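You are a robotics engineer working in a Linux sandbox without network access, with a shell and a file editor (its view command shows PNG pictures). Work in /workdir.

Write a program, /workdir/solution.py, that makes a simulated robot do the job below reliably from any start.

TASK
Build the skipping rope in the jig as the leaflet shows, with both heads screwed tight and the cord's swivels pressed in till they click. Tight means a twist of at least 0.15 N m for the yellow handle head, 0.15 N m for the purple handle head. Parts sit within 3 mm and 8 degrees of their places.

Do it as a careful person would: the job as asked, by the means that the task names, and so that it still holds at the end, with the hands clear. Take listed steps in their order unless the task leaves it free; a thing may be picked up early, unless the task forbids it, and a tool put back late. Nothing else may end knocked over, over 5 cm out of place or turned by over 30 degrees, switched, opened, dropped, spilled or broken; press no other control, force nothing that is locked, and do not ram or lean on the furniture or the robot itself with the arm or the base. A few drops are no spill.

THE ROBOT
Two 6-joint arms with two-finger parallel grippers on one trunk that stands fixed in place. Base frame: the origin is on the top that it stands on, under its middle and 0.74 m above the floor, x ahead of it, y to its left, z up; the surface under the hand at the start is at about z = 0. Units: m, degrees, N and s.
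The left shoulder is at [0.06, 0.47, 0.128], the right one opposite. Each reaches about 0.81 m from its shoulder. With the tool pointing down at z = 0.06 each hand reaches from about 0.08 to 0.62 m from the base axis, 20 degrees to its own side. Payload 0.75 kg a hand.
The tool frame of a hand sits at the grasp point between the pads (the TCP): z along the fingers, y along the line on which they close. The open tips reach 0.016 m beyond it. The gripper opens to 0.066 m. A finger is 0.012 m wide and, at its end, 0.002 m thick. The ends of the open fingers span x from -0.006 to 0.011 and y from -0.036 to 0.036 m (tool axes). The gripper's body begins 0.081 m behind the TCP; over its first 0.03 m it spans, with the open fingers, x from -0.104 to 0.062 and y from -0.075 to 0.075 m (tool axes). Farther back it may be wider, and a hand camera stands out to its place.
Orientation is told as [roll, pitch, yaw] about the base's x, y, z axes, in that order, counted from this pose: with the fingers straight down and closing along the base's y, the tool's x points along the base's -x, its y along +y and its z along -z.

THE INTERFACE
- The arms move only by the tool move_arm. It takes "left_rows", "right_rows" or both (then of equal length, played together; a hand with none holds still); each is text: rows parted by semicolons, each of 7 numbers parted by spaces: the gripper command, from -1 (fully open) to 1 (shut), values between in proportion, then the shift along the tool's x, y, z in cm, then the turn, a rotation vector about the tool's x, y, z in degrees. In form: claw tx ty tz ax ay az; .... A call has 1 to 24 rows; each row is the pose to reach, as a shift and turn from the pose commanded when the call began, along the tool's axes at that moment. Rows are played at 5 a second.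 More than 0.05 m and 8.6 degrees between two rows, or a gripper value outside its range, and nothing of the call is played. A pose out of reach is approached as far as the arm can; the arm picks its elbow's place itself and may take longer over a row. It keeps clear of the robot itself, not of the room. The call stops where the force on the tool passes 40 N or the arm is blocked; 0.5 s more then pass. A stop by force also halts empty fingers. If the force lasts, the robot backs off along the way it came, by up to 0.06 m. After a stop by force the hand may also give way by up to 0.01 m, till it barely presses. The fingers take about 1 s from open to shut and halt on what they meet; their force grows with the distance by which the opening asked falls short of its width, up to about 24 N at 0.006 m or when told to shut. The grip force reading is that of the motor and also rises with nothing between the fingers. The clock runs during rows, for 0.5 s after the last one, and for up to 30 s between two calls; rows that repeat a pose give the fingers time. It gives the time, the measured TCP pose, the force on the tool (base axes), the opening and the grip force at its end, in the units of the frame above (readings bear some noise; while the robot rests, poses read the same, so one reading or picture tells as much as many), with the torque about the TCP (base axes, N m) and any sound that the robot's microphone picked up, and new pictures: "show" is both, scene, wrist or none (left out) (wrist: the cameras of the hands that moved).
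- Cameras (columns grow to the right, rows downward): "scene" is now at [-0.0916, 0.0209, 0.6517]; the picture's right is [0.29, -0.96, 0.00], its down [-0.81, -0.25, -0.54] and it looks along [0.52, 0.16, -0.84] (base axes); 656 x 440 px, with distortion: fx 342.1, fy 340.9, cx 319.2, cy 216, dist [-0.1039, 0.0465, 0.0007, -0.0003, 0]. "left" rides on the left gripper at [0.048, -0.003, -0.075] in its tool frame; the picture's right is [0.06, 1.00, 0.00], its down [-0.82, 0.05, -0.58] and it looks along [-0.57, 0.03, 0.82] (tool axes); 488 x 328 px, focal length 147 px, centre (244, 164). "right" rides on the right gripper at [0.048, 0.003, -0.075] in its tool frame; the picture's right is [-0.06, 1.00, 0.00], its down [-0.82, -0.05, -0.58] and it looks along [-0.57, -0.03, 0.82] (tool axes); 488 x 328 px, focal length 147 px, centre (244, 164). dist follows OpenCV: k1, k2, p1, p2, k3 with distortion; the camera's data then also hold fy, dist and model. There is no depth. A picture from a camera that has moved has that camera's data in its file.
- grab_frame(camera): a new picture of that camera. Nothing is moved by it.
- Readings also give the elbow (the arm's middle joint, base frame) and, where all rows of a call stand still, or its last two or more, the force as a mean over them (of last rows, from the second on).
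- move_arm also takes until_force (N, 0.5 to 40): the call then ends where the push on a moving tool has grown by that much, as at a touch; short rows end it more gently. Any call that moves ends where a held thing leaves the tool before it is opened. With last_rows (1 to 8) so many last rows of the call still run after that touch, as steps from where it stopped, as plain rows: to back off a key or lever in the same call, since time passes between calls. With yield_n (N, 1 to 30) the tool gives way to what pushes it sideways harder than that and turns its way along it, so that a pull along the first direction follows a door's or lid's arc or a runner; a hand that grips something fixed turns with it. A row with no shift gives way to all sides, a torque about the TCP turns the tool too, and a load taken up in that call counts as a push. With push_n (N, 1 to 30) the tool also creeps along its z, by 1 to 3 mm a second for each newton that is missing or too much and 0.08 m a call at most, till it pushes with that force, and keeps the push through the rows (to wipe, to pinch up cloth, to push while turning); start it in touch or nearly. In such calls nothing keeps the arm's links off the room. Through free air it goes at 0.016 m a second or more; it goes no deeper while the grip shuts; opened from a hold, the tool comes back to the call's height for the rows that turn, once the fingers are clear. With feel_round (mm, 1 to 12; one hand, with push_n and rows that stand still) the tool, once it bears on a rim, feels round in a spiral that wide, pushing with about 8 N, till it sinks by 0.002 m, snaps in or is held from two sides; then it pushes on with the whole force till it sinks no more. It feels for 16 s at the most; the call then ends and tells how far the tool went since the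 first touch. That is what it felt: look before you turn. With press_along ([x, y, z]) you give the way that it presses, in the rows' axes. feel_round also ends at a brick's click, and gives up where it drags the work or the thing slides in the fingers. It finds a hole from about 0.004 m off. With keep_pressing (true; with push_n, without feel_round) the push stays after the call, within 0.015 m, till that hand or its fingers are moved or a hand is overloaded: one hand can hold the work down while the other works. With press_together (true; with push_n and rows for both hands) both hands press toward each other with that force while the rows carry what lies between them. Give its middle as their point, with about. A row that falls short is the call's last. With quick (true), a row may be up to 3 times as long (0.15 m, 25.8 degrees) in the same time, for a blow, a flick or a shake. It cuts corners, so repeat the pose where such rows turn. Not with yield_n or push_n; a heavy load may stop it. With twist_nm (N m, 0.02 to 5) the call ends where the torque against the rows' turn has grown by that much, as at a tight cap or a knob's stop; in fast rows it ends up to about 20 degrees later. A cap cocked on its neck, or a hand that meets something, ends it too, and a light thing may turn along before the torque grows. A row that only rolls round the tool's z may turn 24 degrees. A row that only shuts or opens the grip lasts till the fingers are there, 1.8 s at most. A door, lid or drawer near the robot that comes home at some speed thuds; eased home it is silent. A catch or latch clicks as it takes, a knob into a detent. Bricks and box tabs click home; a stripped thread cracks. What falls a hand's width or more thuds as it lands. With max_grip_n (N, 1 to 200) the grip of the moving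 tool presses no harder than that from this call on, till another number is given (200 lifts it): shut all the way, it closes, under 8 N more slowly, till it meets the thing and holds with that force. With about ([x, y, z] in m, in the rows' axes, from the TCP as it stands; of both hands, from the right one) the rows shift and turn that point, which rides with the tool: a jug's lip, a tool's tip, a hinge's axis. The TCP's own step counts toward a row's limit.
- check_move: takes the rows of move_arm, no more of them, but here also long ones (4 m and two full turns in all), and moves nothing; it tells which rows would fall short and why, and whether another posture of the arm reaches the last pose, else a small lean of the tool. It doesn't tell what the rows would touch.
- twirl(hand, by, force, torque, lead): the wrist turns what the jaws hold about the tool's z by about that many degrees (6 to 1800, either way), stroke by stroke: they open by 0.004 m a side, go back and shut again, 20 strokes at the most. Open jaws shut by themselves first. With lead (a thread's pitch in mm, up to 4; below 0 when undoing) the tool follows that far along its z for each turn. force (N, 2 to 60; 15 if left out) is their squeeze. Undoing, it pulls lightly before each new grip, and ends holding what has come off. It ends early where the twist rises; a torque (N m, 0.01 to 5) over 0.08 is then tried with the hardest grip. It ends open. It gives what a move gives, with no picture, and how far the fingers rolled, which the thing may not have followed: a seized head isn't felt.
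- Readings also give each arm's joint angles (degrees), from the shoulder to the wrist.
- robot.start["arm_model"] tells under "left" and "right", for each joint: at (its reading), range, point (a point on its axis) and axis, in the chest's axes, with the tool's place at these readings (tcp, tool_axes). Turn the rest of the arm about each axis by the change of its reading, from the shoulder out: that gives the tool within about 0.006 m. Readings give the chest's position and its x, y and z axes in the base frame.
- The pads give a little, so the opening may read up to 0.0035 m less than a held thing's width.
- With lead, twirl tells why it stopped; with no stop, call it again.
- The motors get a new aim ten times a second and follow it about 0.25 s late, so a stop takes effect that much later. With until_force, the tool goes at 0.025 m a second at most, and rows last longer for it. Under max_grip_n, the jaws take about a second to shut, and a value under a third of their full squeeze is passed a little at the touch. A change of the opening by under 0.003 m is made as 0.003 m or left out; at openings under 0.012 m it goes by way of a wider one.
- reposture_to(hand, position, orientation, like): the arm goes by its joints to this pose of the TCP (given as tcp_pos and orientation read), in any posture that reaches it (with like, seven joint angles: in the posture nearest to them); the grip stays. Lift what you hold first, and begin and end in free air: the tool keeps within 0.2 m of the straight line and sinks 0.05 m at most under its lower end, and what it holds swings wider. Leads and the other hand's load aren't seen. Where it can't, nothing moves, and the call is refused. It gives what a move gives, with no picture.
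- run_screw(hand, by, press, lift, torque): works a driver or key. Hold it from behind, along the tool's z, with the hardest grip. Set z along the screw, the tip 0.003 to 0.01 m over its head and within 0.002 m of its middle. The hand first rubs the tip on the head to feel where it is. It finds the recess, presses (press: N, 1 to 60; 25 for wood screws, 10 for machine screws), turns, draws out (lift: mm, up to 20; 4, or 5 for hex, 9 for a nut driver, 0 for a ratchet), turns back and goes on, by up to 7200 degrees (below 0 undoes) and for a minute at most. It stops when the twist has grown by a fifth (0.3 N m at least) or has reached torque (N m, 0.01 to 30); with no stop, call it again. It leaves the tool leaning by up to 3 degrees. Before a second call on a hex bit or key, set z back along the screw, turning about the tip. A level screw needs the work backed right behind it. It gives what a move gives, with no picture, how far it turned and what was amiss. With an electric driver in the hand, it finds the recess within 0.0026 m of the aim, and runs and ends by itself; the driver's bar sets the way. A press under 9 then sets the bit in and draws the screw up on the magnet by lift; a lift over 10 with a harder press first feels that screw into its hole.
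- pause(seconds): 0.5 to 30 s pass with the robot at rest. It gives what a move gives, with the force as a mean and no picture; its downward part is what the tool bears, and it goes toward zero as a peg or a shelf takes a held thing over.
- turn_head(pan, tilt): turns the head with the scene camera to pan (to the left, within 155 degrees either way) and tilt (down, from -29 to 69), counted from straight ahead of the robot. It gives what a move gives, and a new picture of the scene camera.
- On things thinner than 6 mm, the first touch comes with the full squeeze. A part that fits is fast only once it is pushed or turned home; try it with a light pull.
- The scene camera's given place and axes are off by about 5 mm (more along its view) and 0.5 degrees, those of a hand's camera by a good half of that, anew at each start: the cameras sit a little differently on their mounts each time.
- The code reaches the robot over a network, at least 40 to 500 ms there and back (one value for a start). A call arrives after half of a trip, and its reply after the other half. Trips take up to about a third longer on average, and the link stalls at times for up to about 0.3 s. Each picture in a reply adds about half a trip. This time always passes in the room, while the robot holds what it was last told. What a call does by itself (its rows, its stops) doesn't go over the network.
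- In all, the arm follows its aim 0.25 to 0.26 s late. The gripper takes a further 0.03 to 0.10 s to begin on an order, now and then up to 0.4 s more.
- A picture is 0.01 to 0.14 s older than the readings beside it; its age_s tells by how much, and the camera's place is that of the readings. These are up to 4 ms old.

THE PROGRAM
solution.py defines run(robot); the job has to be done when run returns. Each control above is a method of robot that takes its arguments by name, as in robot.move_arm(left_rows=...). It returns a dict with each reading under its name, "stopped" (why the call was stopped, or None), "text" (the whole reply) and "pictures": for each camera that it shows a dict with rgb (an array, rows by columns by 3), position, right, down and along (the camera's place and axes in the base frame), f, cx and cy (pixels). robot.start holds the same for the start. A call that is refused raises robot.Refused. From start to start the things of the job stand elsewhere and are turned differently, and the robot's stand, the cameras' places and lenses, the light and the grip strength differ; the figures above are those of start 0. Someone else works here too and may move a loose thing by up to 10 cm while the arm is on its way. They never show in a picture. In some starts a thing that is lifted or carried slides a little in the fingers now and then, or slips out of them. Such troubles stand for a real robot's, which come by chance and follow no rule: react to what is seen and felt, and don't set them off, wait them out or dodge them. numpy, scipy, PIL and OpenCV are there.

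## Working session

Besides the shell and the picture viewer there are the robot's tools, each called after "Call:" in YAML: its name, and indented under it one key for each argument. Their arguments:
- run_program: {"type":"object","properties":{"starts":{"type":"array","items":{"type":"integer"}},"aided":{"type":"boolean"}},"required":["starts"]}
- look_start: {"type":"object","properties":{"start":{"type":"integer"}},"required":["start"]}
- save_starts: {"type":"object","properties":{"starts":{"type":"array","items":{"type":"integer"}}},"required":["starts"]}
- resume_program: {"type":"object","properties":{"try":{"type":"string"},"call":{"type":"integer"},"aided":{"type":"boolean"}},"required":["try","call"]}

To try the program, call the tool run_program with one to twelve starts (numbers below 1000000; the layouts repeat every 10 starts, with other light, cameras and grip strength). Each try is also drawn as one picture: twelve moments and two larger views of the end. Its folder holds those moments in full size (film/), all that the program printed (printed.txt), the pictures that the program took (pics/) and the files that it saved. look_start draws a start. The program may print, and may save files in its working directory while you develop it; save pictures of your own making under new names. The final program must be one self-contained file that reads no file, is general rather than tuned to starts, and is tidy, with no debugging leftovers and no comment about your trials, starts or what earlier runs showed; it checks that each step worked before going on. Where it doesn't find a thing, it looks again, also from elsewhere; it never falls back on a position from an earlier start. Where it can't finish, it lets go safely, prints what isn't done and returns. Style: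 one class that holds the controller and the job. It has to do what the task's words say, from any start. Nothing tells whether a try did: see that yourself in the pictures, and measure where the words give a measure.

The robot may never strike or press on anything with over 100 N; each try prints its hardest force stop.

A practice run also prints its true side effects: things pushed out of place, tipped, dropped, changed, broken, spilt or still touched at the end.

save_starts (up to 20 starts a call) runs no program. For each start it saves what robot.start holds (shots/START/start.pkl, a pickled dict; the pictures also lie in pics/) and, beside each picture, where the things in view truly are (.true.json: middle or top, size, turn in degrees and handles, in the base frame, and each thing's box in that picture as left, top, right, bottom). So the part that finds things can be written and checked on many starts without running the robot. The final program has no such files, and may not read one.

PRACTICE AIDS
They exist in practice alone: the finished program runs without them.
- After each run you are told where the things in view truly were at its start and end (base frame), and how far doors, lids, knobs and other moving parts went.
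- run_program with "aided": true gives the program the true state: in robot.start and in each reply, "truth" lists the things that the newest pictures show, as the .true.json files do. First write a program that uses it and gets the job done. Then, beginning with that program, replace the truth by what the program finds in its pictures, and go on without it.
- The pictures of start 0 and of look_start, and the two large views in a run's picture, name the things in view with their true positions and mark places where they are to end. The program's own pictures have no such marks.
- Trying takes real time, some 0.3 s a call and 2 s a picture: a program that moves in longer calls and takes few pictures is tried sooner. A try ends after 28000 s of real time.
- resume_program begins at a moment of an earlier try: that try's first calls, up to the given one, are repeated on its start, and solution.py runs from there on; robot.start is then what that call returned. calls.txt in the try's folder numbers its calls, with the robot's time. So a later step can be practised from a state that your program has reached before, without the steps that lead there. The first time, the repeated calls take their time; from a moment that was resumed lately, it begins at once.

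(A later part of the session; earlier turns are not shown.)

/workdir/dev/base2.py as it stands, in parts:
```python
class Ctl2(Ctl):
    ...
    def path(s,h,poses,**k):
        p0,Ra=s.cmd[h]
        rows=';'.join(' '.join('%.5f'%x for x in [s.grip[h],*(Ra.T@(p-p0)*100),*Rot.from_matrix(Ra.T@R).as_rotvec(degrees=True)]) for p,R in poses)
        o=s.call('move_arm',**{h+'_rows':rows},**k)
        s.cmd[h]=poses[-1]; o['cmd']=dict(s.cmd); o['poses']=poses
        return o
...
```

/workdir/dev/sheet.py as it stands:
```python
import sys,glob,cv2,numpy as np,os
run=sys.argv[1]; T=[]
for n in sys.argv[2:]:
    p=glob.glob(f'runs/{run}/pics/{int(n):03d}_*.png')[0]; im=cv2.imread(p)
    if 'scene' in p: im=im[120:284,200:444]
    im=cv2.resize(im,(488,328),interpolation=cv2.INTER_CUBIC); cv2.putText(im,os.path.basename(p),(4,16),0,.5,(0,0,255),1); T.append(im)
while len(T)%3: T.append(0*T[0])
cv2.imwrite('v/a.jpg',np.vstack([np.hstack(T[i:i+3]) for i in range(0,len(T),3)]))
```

```bash
cd /workdir; grep -n "def dip" -A32 solution.py; grep -n "def relax" -A16 solution.py; grep -n "def play" -A36 solution.py; grep -n "def is_seen" -A28 solution.py
```

```text
1123:    def dip(self, hand, depth, force):
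1124-        """Lowers a held part by the shoulder, till it is that deep, meets that force or clicks; returns the depth."""
1125-        down = np.eye(6)[1] / -self.levers(hand, (0, 0, 0))[1, 2]
1126-        start, height, sunk = hand.joints, self.where(hand)[2, 3], 0.0
1127-        aim = start + np.clip(hand.aim - start, -FRICTION / 3, FRICTION / 3)
1128-        aim[1] = start[1] + 0.6 * FRICTION[1] * np.sign(down[1])
1129-        for _ in range(int(depth / MM + 2 * force) + 4):
1130-            aim, before = aim + np.where(down, 1.2 * MM * down, 0.7 * (start - hand.joints)), sunk
1131-            self.play(hand, [aim] * 3)
1132-            sunk = height - self.where(hand)[2, 3]
1133-            if sunk > depth or self.held(hand).clicked or (hand.force[2] > force and sunk - before < 0.6 * MM):
1134-                break
1135-        return sunk
1136-
1137-    def relax(self, hand):
1138-        """Eases off until an arm no longer presses."""
1139-        self.play(hand, np.linspace(hand.aim, hand.joints, 7)[1:])
1140-
1141-    def roll(self, hand, angle, step=20 * DEG, **options):
1142-        """Turns the last joint alone, till the tool is that far anticlockwise of the arm's own direction."""
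1143-        last = np.r_[hand.aim[:5], angle * np.sign(hand.axes[5, 2])]
1144-        count = min(24, int(abs(last[5] - hand.aim[5]) / step) + 1)
1145-        return self.play(hand, np.linspace(hand.aim, last, count + 1)[1:], **options)
1146-
1147-    @staticmethod
1148-    def around(hand, reach, swing):
1149-        """A spot on the table, that far from an arm's shoulder and swung that many degrees toward the other arm."""
1150-        return hand.pivots[0] * [1, 1, 0] + reach * spun(-np.sign(hand.pivots[0, 1]) * swing)[:3, 0]
1151-
1152-    def outward(self, hand, position, turned=0.0, lean=0.0):
1153-        """A tool pose that heads away from the arm's shoulder."""
1154-        return pointing(position, bearing(position - hand.pivots[0]) + turned * DEG, lean * DEG)
1155-
1137:    def relax(self, hand):
1138-        """Eases off until an arm no longer presses."""
1139-        self.play(hand, np.linspace(hand.aim, hand.joints, 7)[1:])
1140-
1141-    def roll(self, hand, angle, step=20 * DEG, **options):
1142-        """Turns the last joint alone, till the tool is that far anticlockwise of the arm's own direction."""
1143-        last = np.r_[hand.aim[:5], angle * np.sign(hand.axes[5, 2])]
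1144-        count = min(24, int(abs(last[5] - hand.aim[5]) / step) + 1)
1145-        return self.play(hand, np.linspace(hand.aim, last, count + 1)[1:], **options)
1146-
1147-    @staticmethod
1148-    def around(hand, reach, swing):
1149-        """A spot on the table, that far from an arm's shoulder and swung that many degrees toward the other arm."""
1150-        return hand.pivots[0] * [1, 1, 0] + reach * spun(-np.sign(hand.pivots[0, 1]) * swing)[:3, 0]
1151-
1152-    def outward(self, hand, position, turned=0.0, lean=0.0):
1153-        """A tool pose that heads away from the arm's shoulder."""
920:    def play(self, hand, aims, **options):
921-        """Sends an arm through a list of joint aims."""
922-        reply, held = self.take_readings(self.robot.move_arm(**self.rows(hand, aims), **options)), self.held(hand)
923-        stop = reply["stopped"] or ("out of reach" if "out of reach" in reply["text"] else None)
924-        hand.aim = hand.joints if stop else aims[-1]
925-        if held and held.kind == "swivel":
926-            held.clicked |= "snap" in reply["text"] or "click" in reply["text"]
927-        if stop and "torque" not in stop:
928-            raise RuntimeError(f"the {hand.name} hand stopped: {stop}")
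929-        if held and not self.has_grip(hand):
930-            raise RuntimeError(f"the {held.name} has slipped out of the fingers")
931-        return reply
932-
933-    @staticmethod
934-    def has_grip(hand):
935-        return hand.opening > 10 * MM
936-
937-    def follow(self, hand, track):
938-        """Moves an arm along joint readings, aiming ahead by what the joints' friction takes."""
939-        track = np.array([hand.joints, *track])
940-        lead, aims = np.clip(hand.aim - hand.joints, -FRICTION / 2, FRICTION / 2), []
941-        for before, joints in zip(track, track[1:]):
942-            lead = np.clip(lead + 8 * (joints - before), -0.8 * FRICTION, 0.8 * FRICTION)
943-            aims.append(joints + lead)
944-        self.play(hand, aims)
945-        if length(hand.force) < 12:     # the aim is not reported, but a free arm comes to rest near it
946-            ahead = hand.aim - hand.joints
947-            ahead += 0.6 * (lead - ahead) * (np.abs(lead) > 0.75 * FRICTION)
948-            hand.aim = hand.joints + np.clip(ahead, -1.5 * FRICTION, 1.5 * FRICTION)
949-
950-    @staticmethod
951-    def heading_of(hand, tool):
952-        """A tool's heading, counted so that it lies within half a turn of the arm's own direction."""
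953-        outward = bearing(tool[:3, 3] - hand.pivots[0])
954-        return outward + wrapped(bearing(tool[:, 1]) - 90 * DEG - outward)
955-
956-    def line(self, hand, start, goal):
1277:    def is_seen(self, hand, thing):
1278-        """Whether a hand's camera, or else another, shows a part where it is thought to be."""
1279-        for camera in (hand.camera, self.other(hand).camera, self.overview):
1280-            view = self.snap(camera)
1281-            before = self.state.copy(), self.covariance.copy()
1282-            self.fit(view)
1283-            if thing.shown > 0.1 and thing.support > 0.55:
1284-                return True
1285-            self.state, self.covariance = before
1286-        return False
1287-
1288-    # ---------------------------------------------------------------- handling
1289-
1290-    def holds(self, hand, thing, leans, seats=()):
1291-        """Yields the holds square across a part that also suit one of its seats; both are (cost, pose) pairs."""
1292-        grip, place = GRIPS[thing.kind], self.where(thing)
1293-        body, obstacles = self.body(hand, grip.width), self.obstacles(hand, thing, thing.parent)
1294-        height = grip.height * (0.87 if is_lying(place) else 1)
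1295-        for lean, heading in itertools.product(leans, grip.headings if seats else ALL_ROUND):
1296-            tool = self.off_table(place @ pointing(height * UP, heading * DEG, lean * DEG), grip.short)
1297-            if tool[2, 2] < -0.45 and abs(tool[2, 1]) < 0.2:
1298-                cost = self.cost(hand, tool, body, obstacles)
1299-                if cost < np.inf and seats:
1300-                    hold = np.linalg.inv(place) @ tool
1301-                    cost += min(extra + self.cost(hand, seat @ hold, body, obstacles) for extra, seat in seats)
1302-                    cost += ((heading - 90) / 42) ** 6 * (grip.headings != ALL_ROUND)
1303-                yield cost + abs(lean - grip.leans[0]) / 60 + 50 * tool[2, 1] ** 2, tool
1304-
1305-    def rough_holds(self, hand, thing):
```

```bash
cd /workdir; python3 dev/sheet.py 035_start146 1321 1338 1345 1353 1372 1381 1391 1414 1604
```

```text
(no output)
```

View /workdir/v/a.jpg

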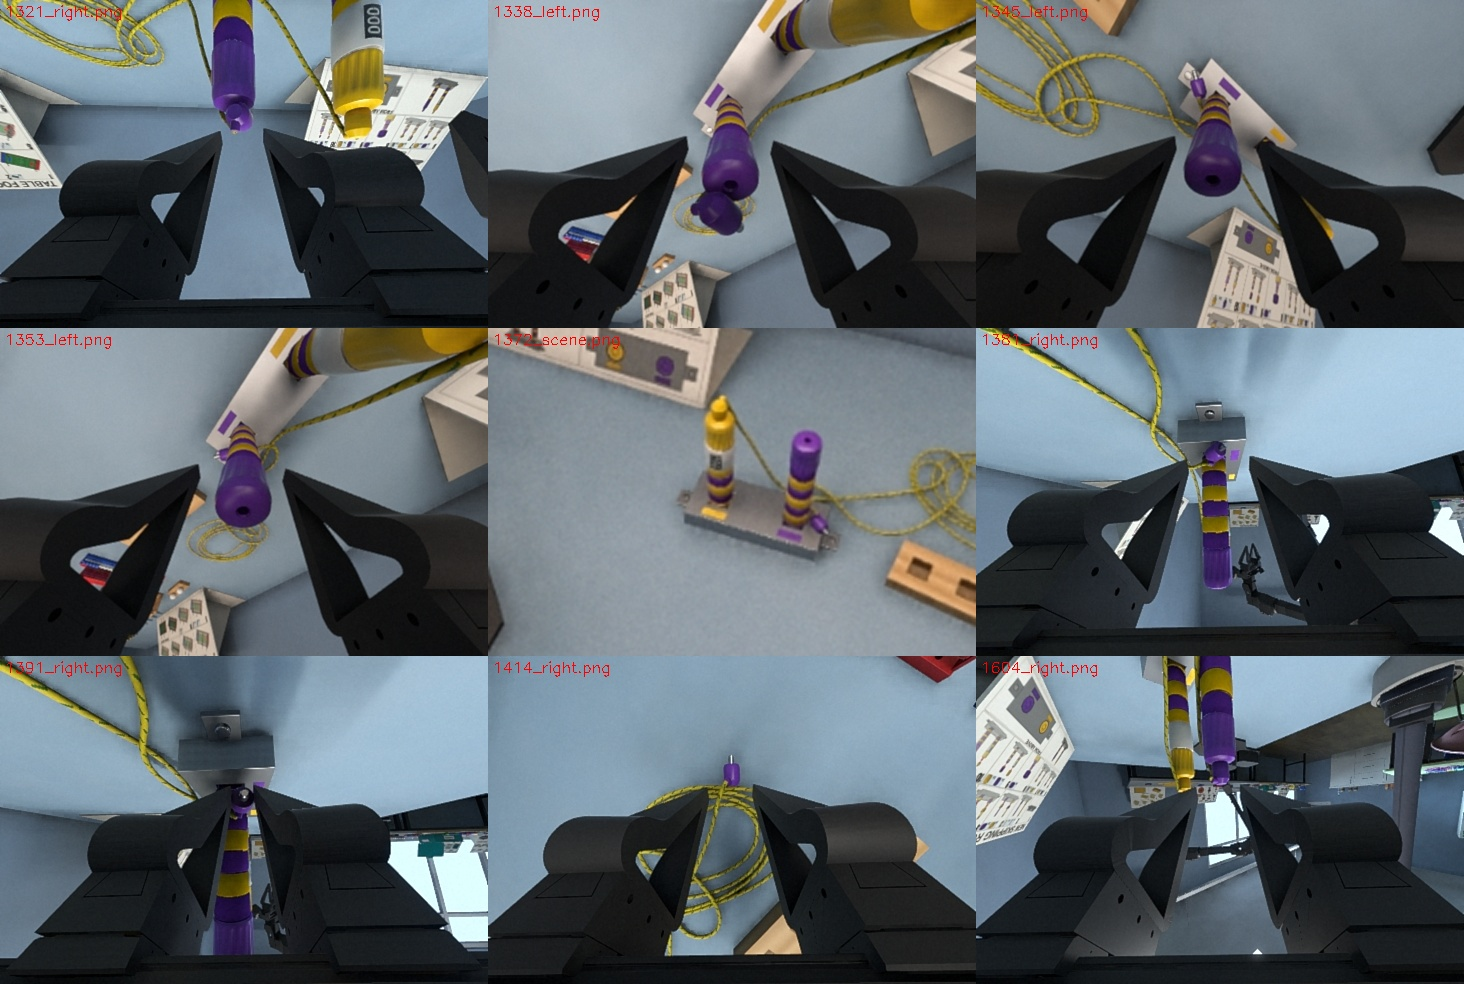

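```bash
cd /workdir; python3 - <<'E'
import glob,os,cv2,numpy as np
T=[]
for d in sorted(glob.glob('runs/035_*')):
    p=max(glob.glob(d+'/pics/*_scene.png'),key=lambda p:int(os.path.basename(p).split('_')[0]))
    im=cv2.resize(cv2.imread(p)[90:300,215:455],(384,336),interpolation=cv2.INTER_CUBIC)
    cv2.putText(im,d[-3:],(4,18),0,.6,(0,0,255),2); T.append(im)
cv2.imwrite('v/ends.jpg',np.vstack([np.hstack(T[i:i+4]) for i in range(0,12,4)]))
E
grep -nE "open\(|truth|pickle|imwrite|imread|np\.load|np\.save|os\.|sleep|print\(" solution.py; grep -nE "^(class|import|from) " solution.py; python3 -m pyflakes solution.py 2>&1 | head; cmp solution.py dev/final_035.py && echo "same as tested"
```

```text
1740:            print(f"The {hand.name} hand could not be parked: {trouble}")
1753:            print("The skipping rope is built.")
1755:            print(f"Stopped, as {trouble}. Not fitted: {', '.join(thing.name for thing in left_over)}.")
8:import itertools
9:from types import SimpleNamespace as Record
11:import cv2
12:import numpy as np
13:from scipy.spatial import KDTree
14:from scipy.spatial.transform import Rotation
308:class RopeBuilder:
python3.13: No module named pyflakes
same as tested
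```

View /workdir/v/ends.jpg

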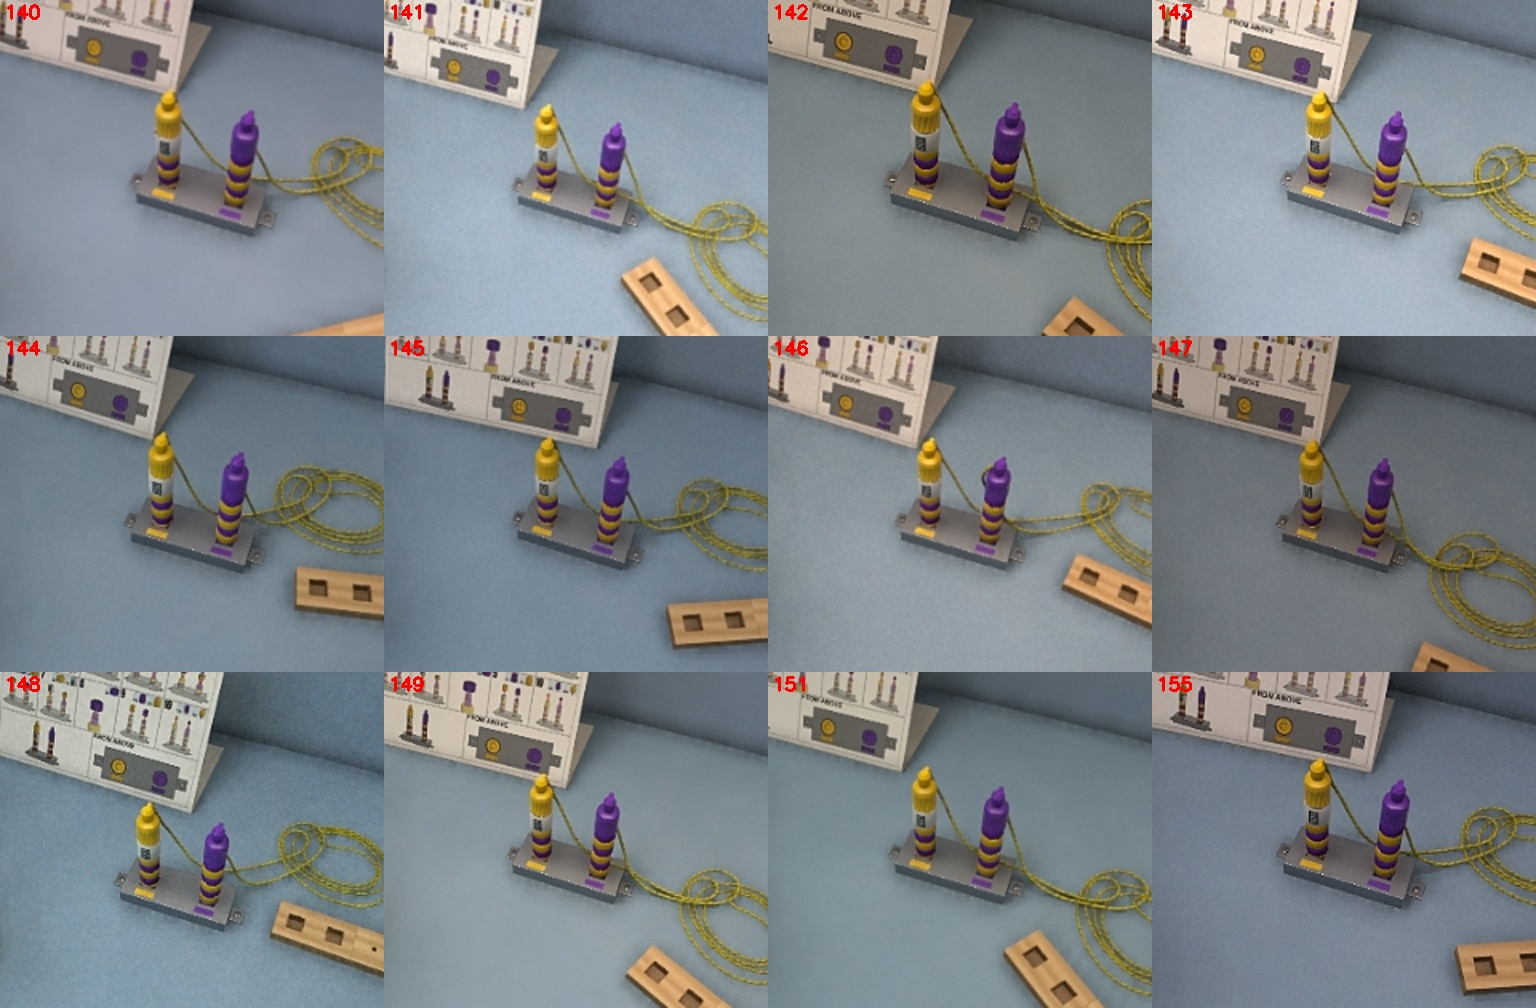

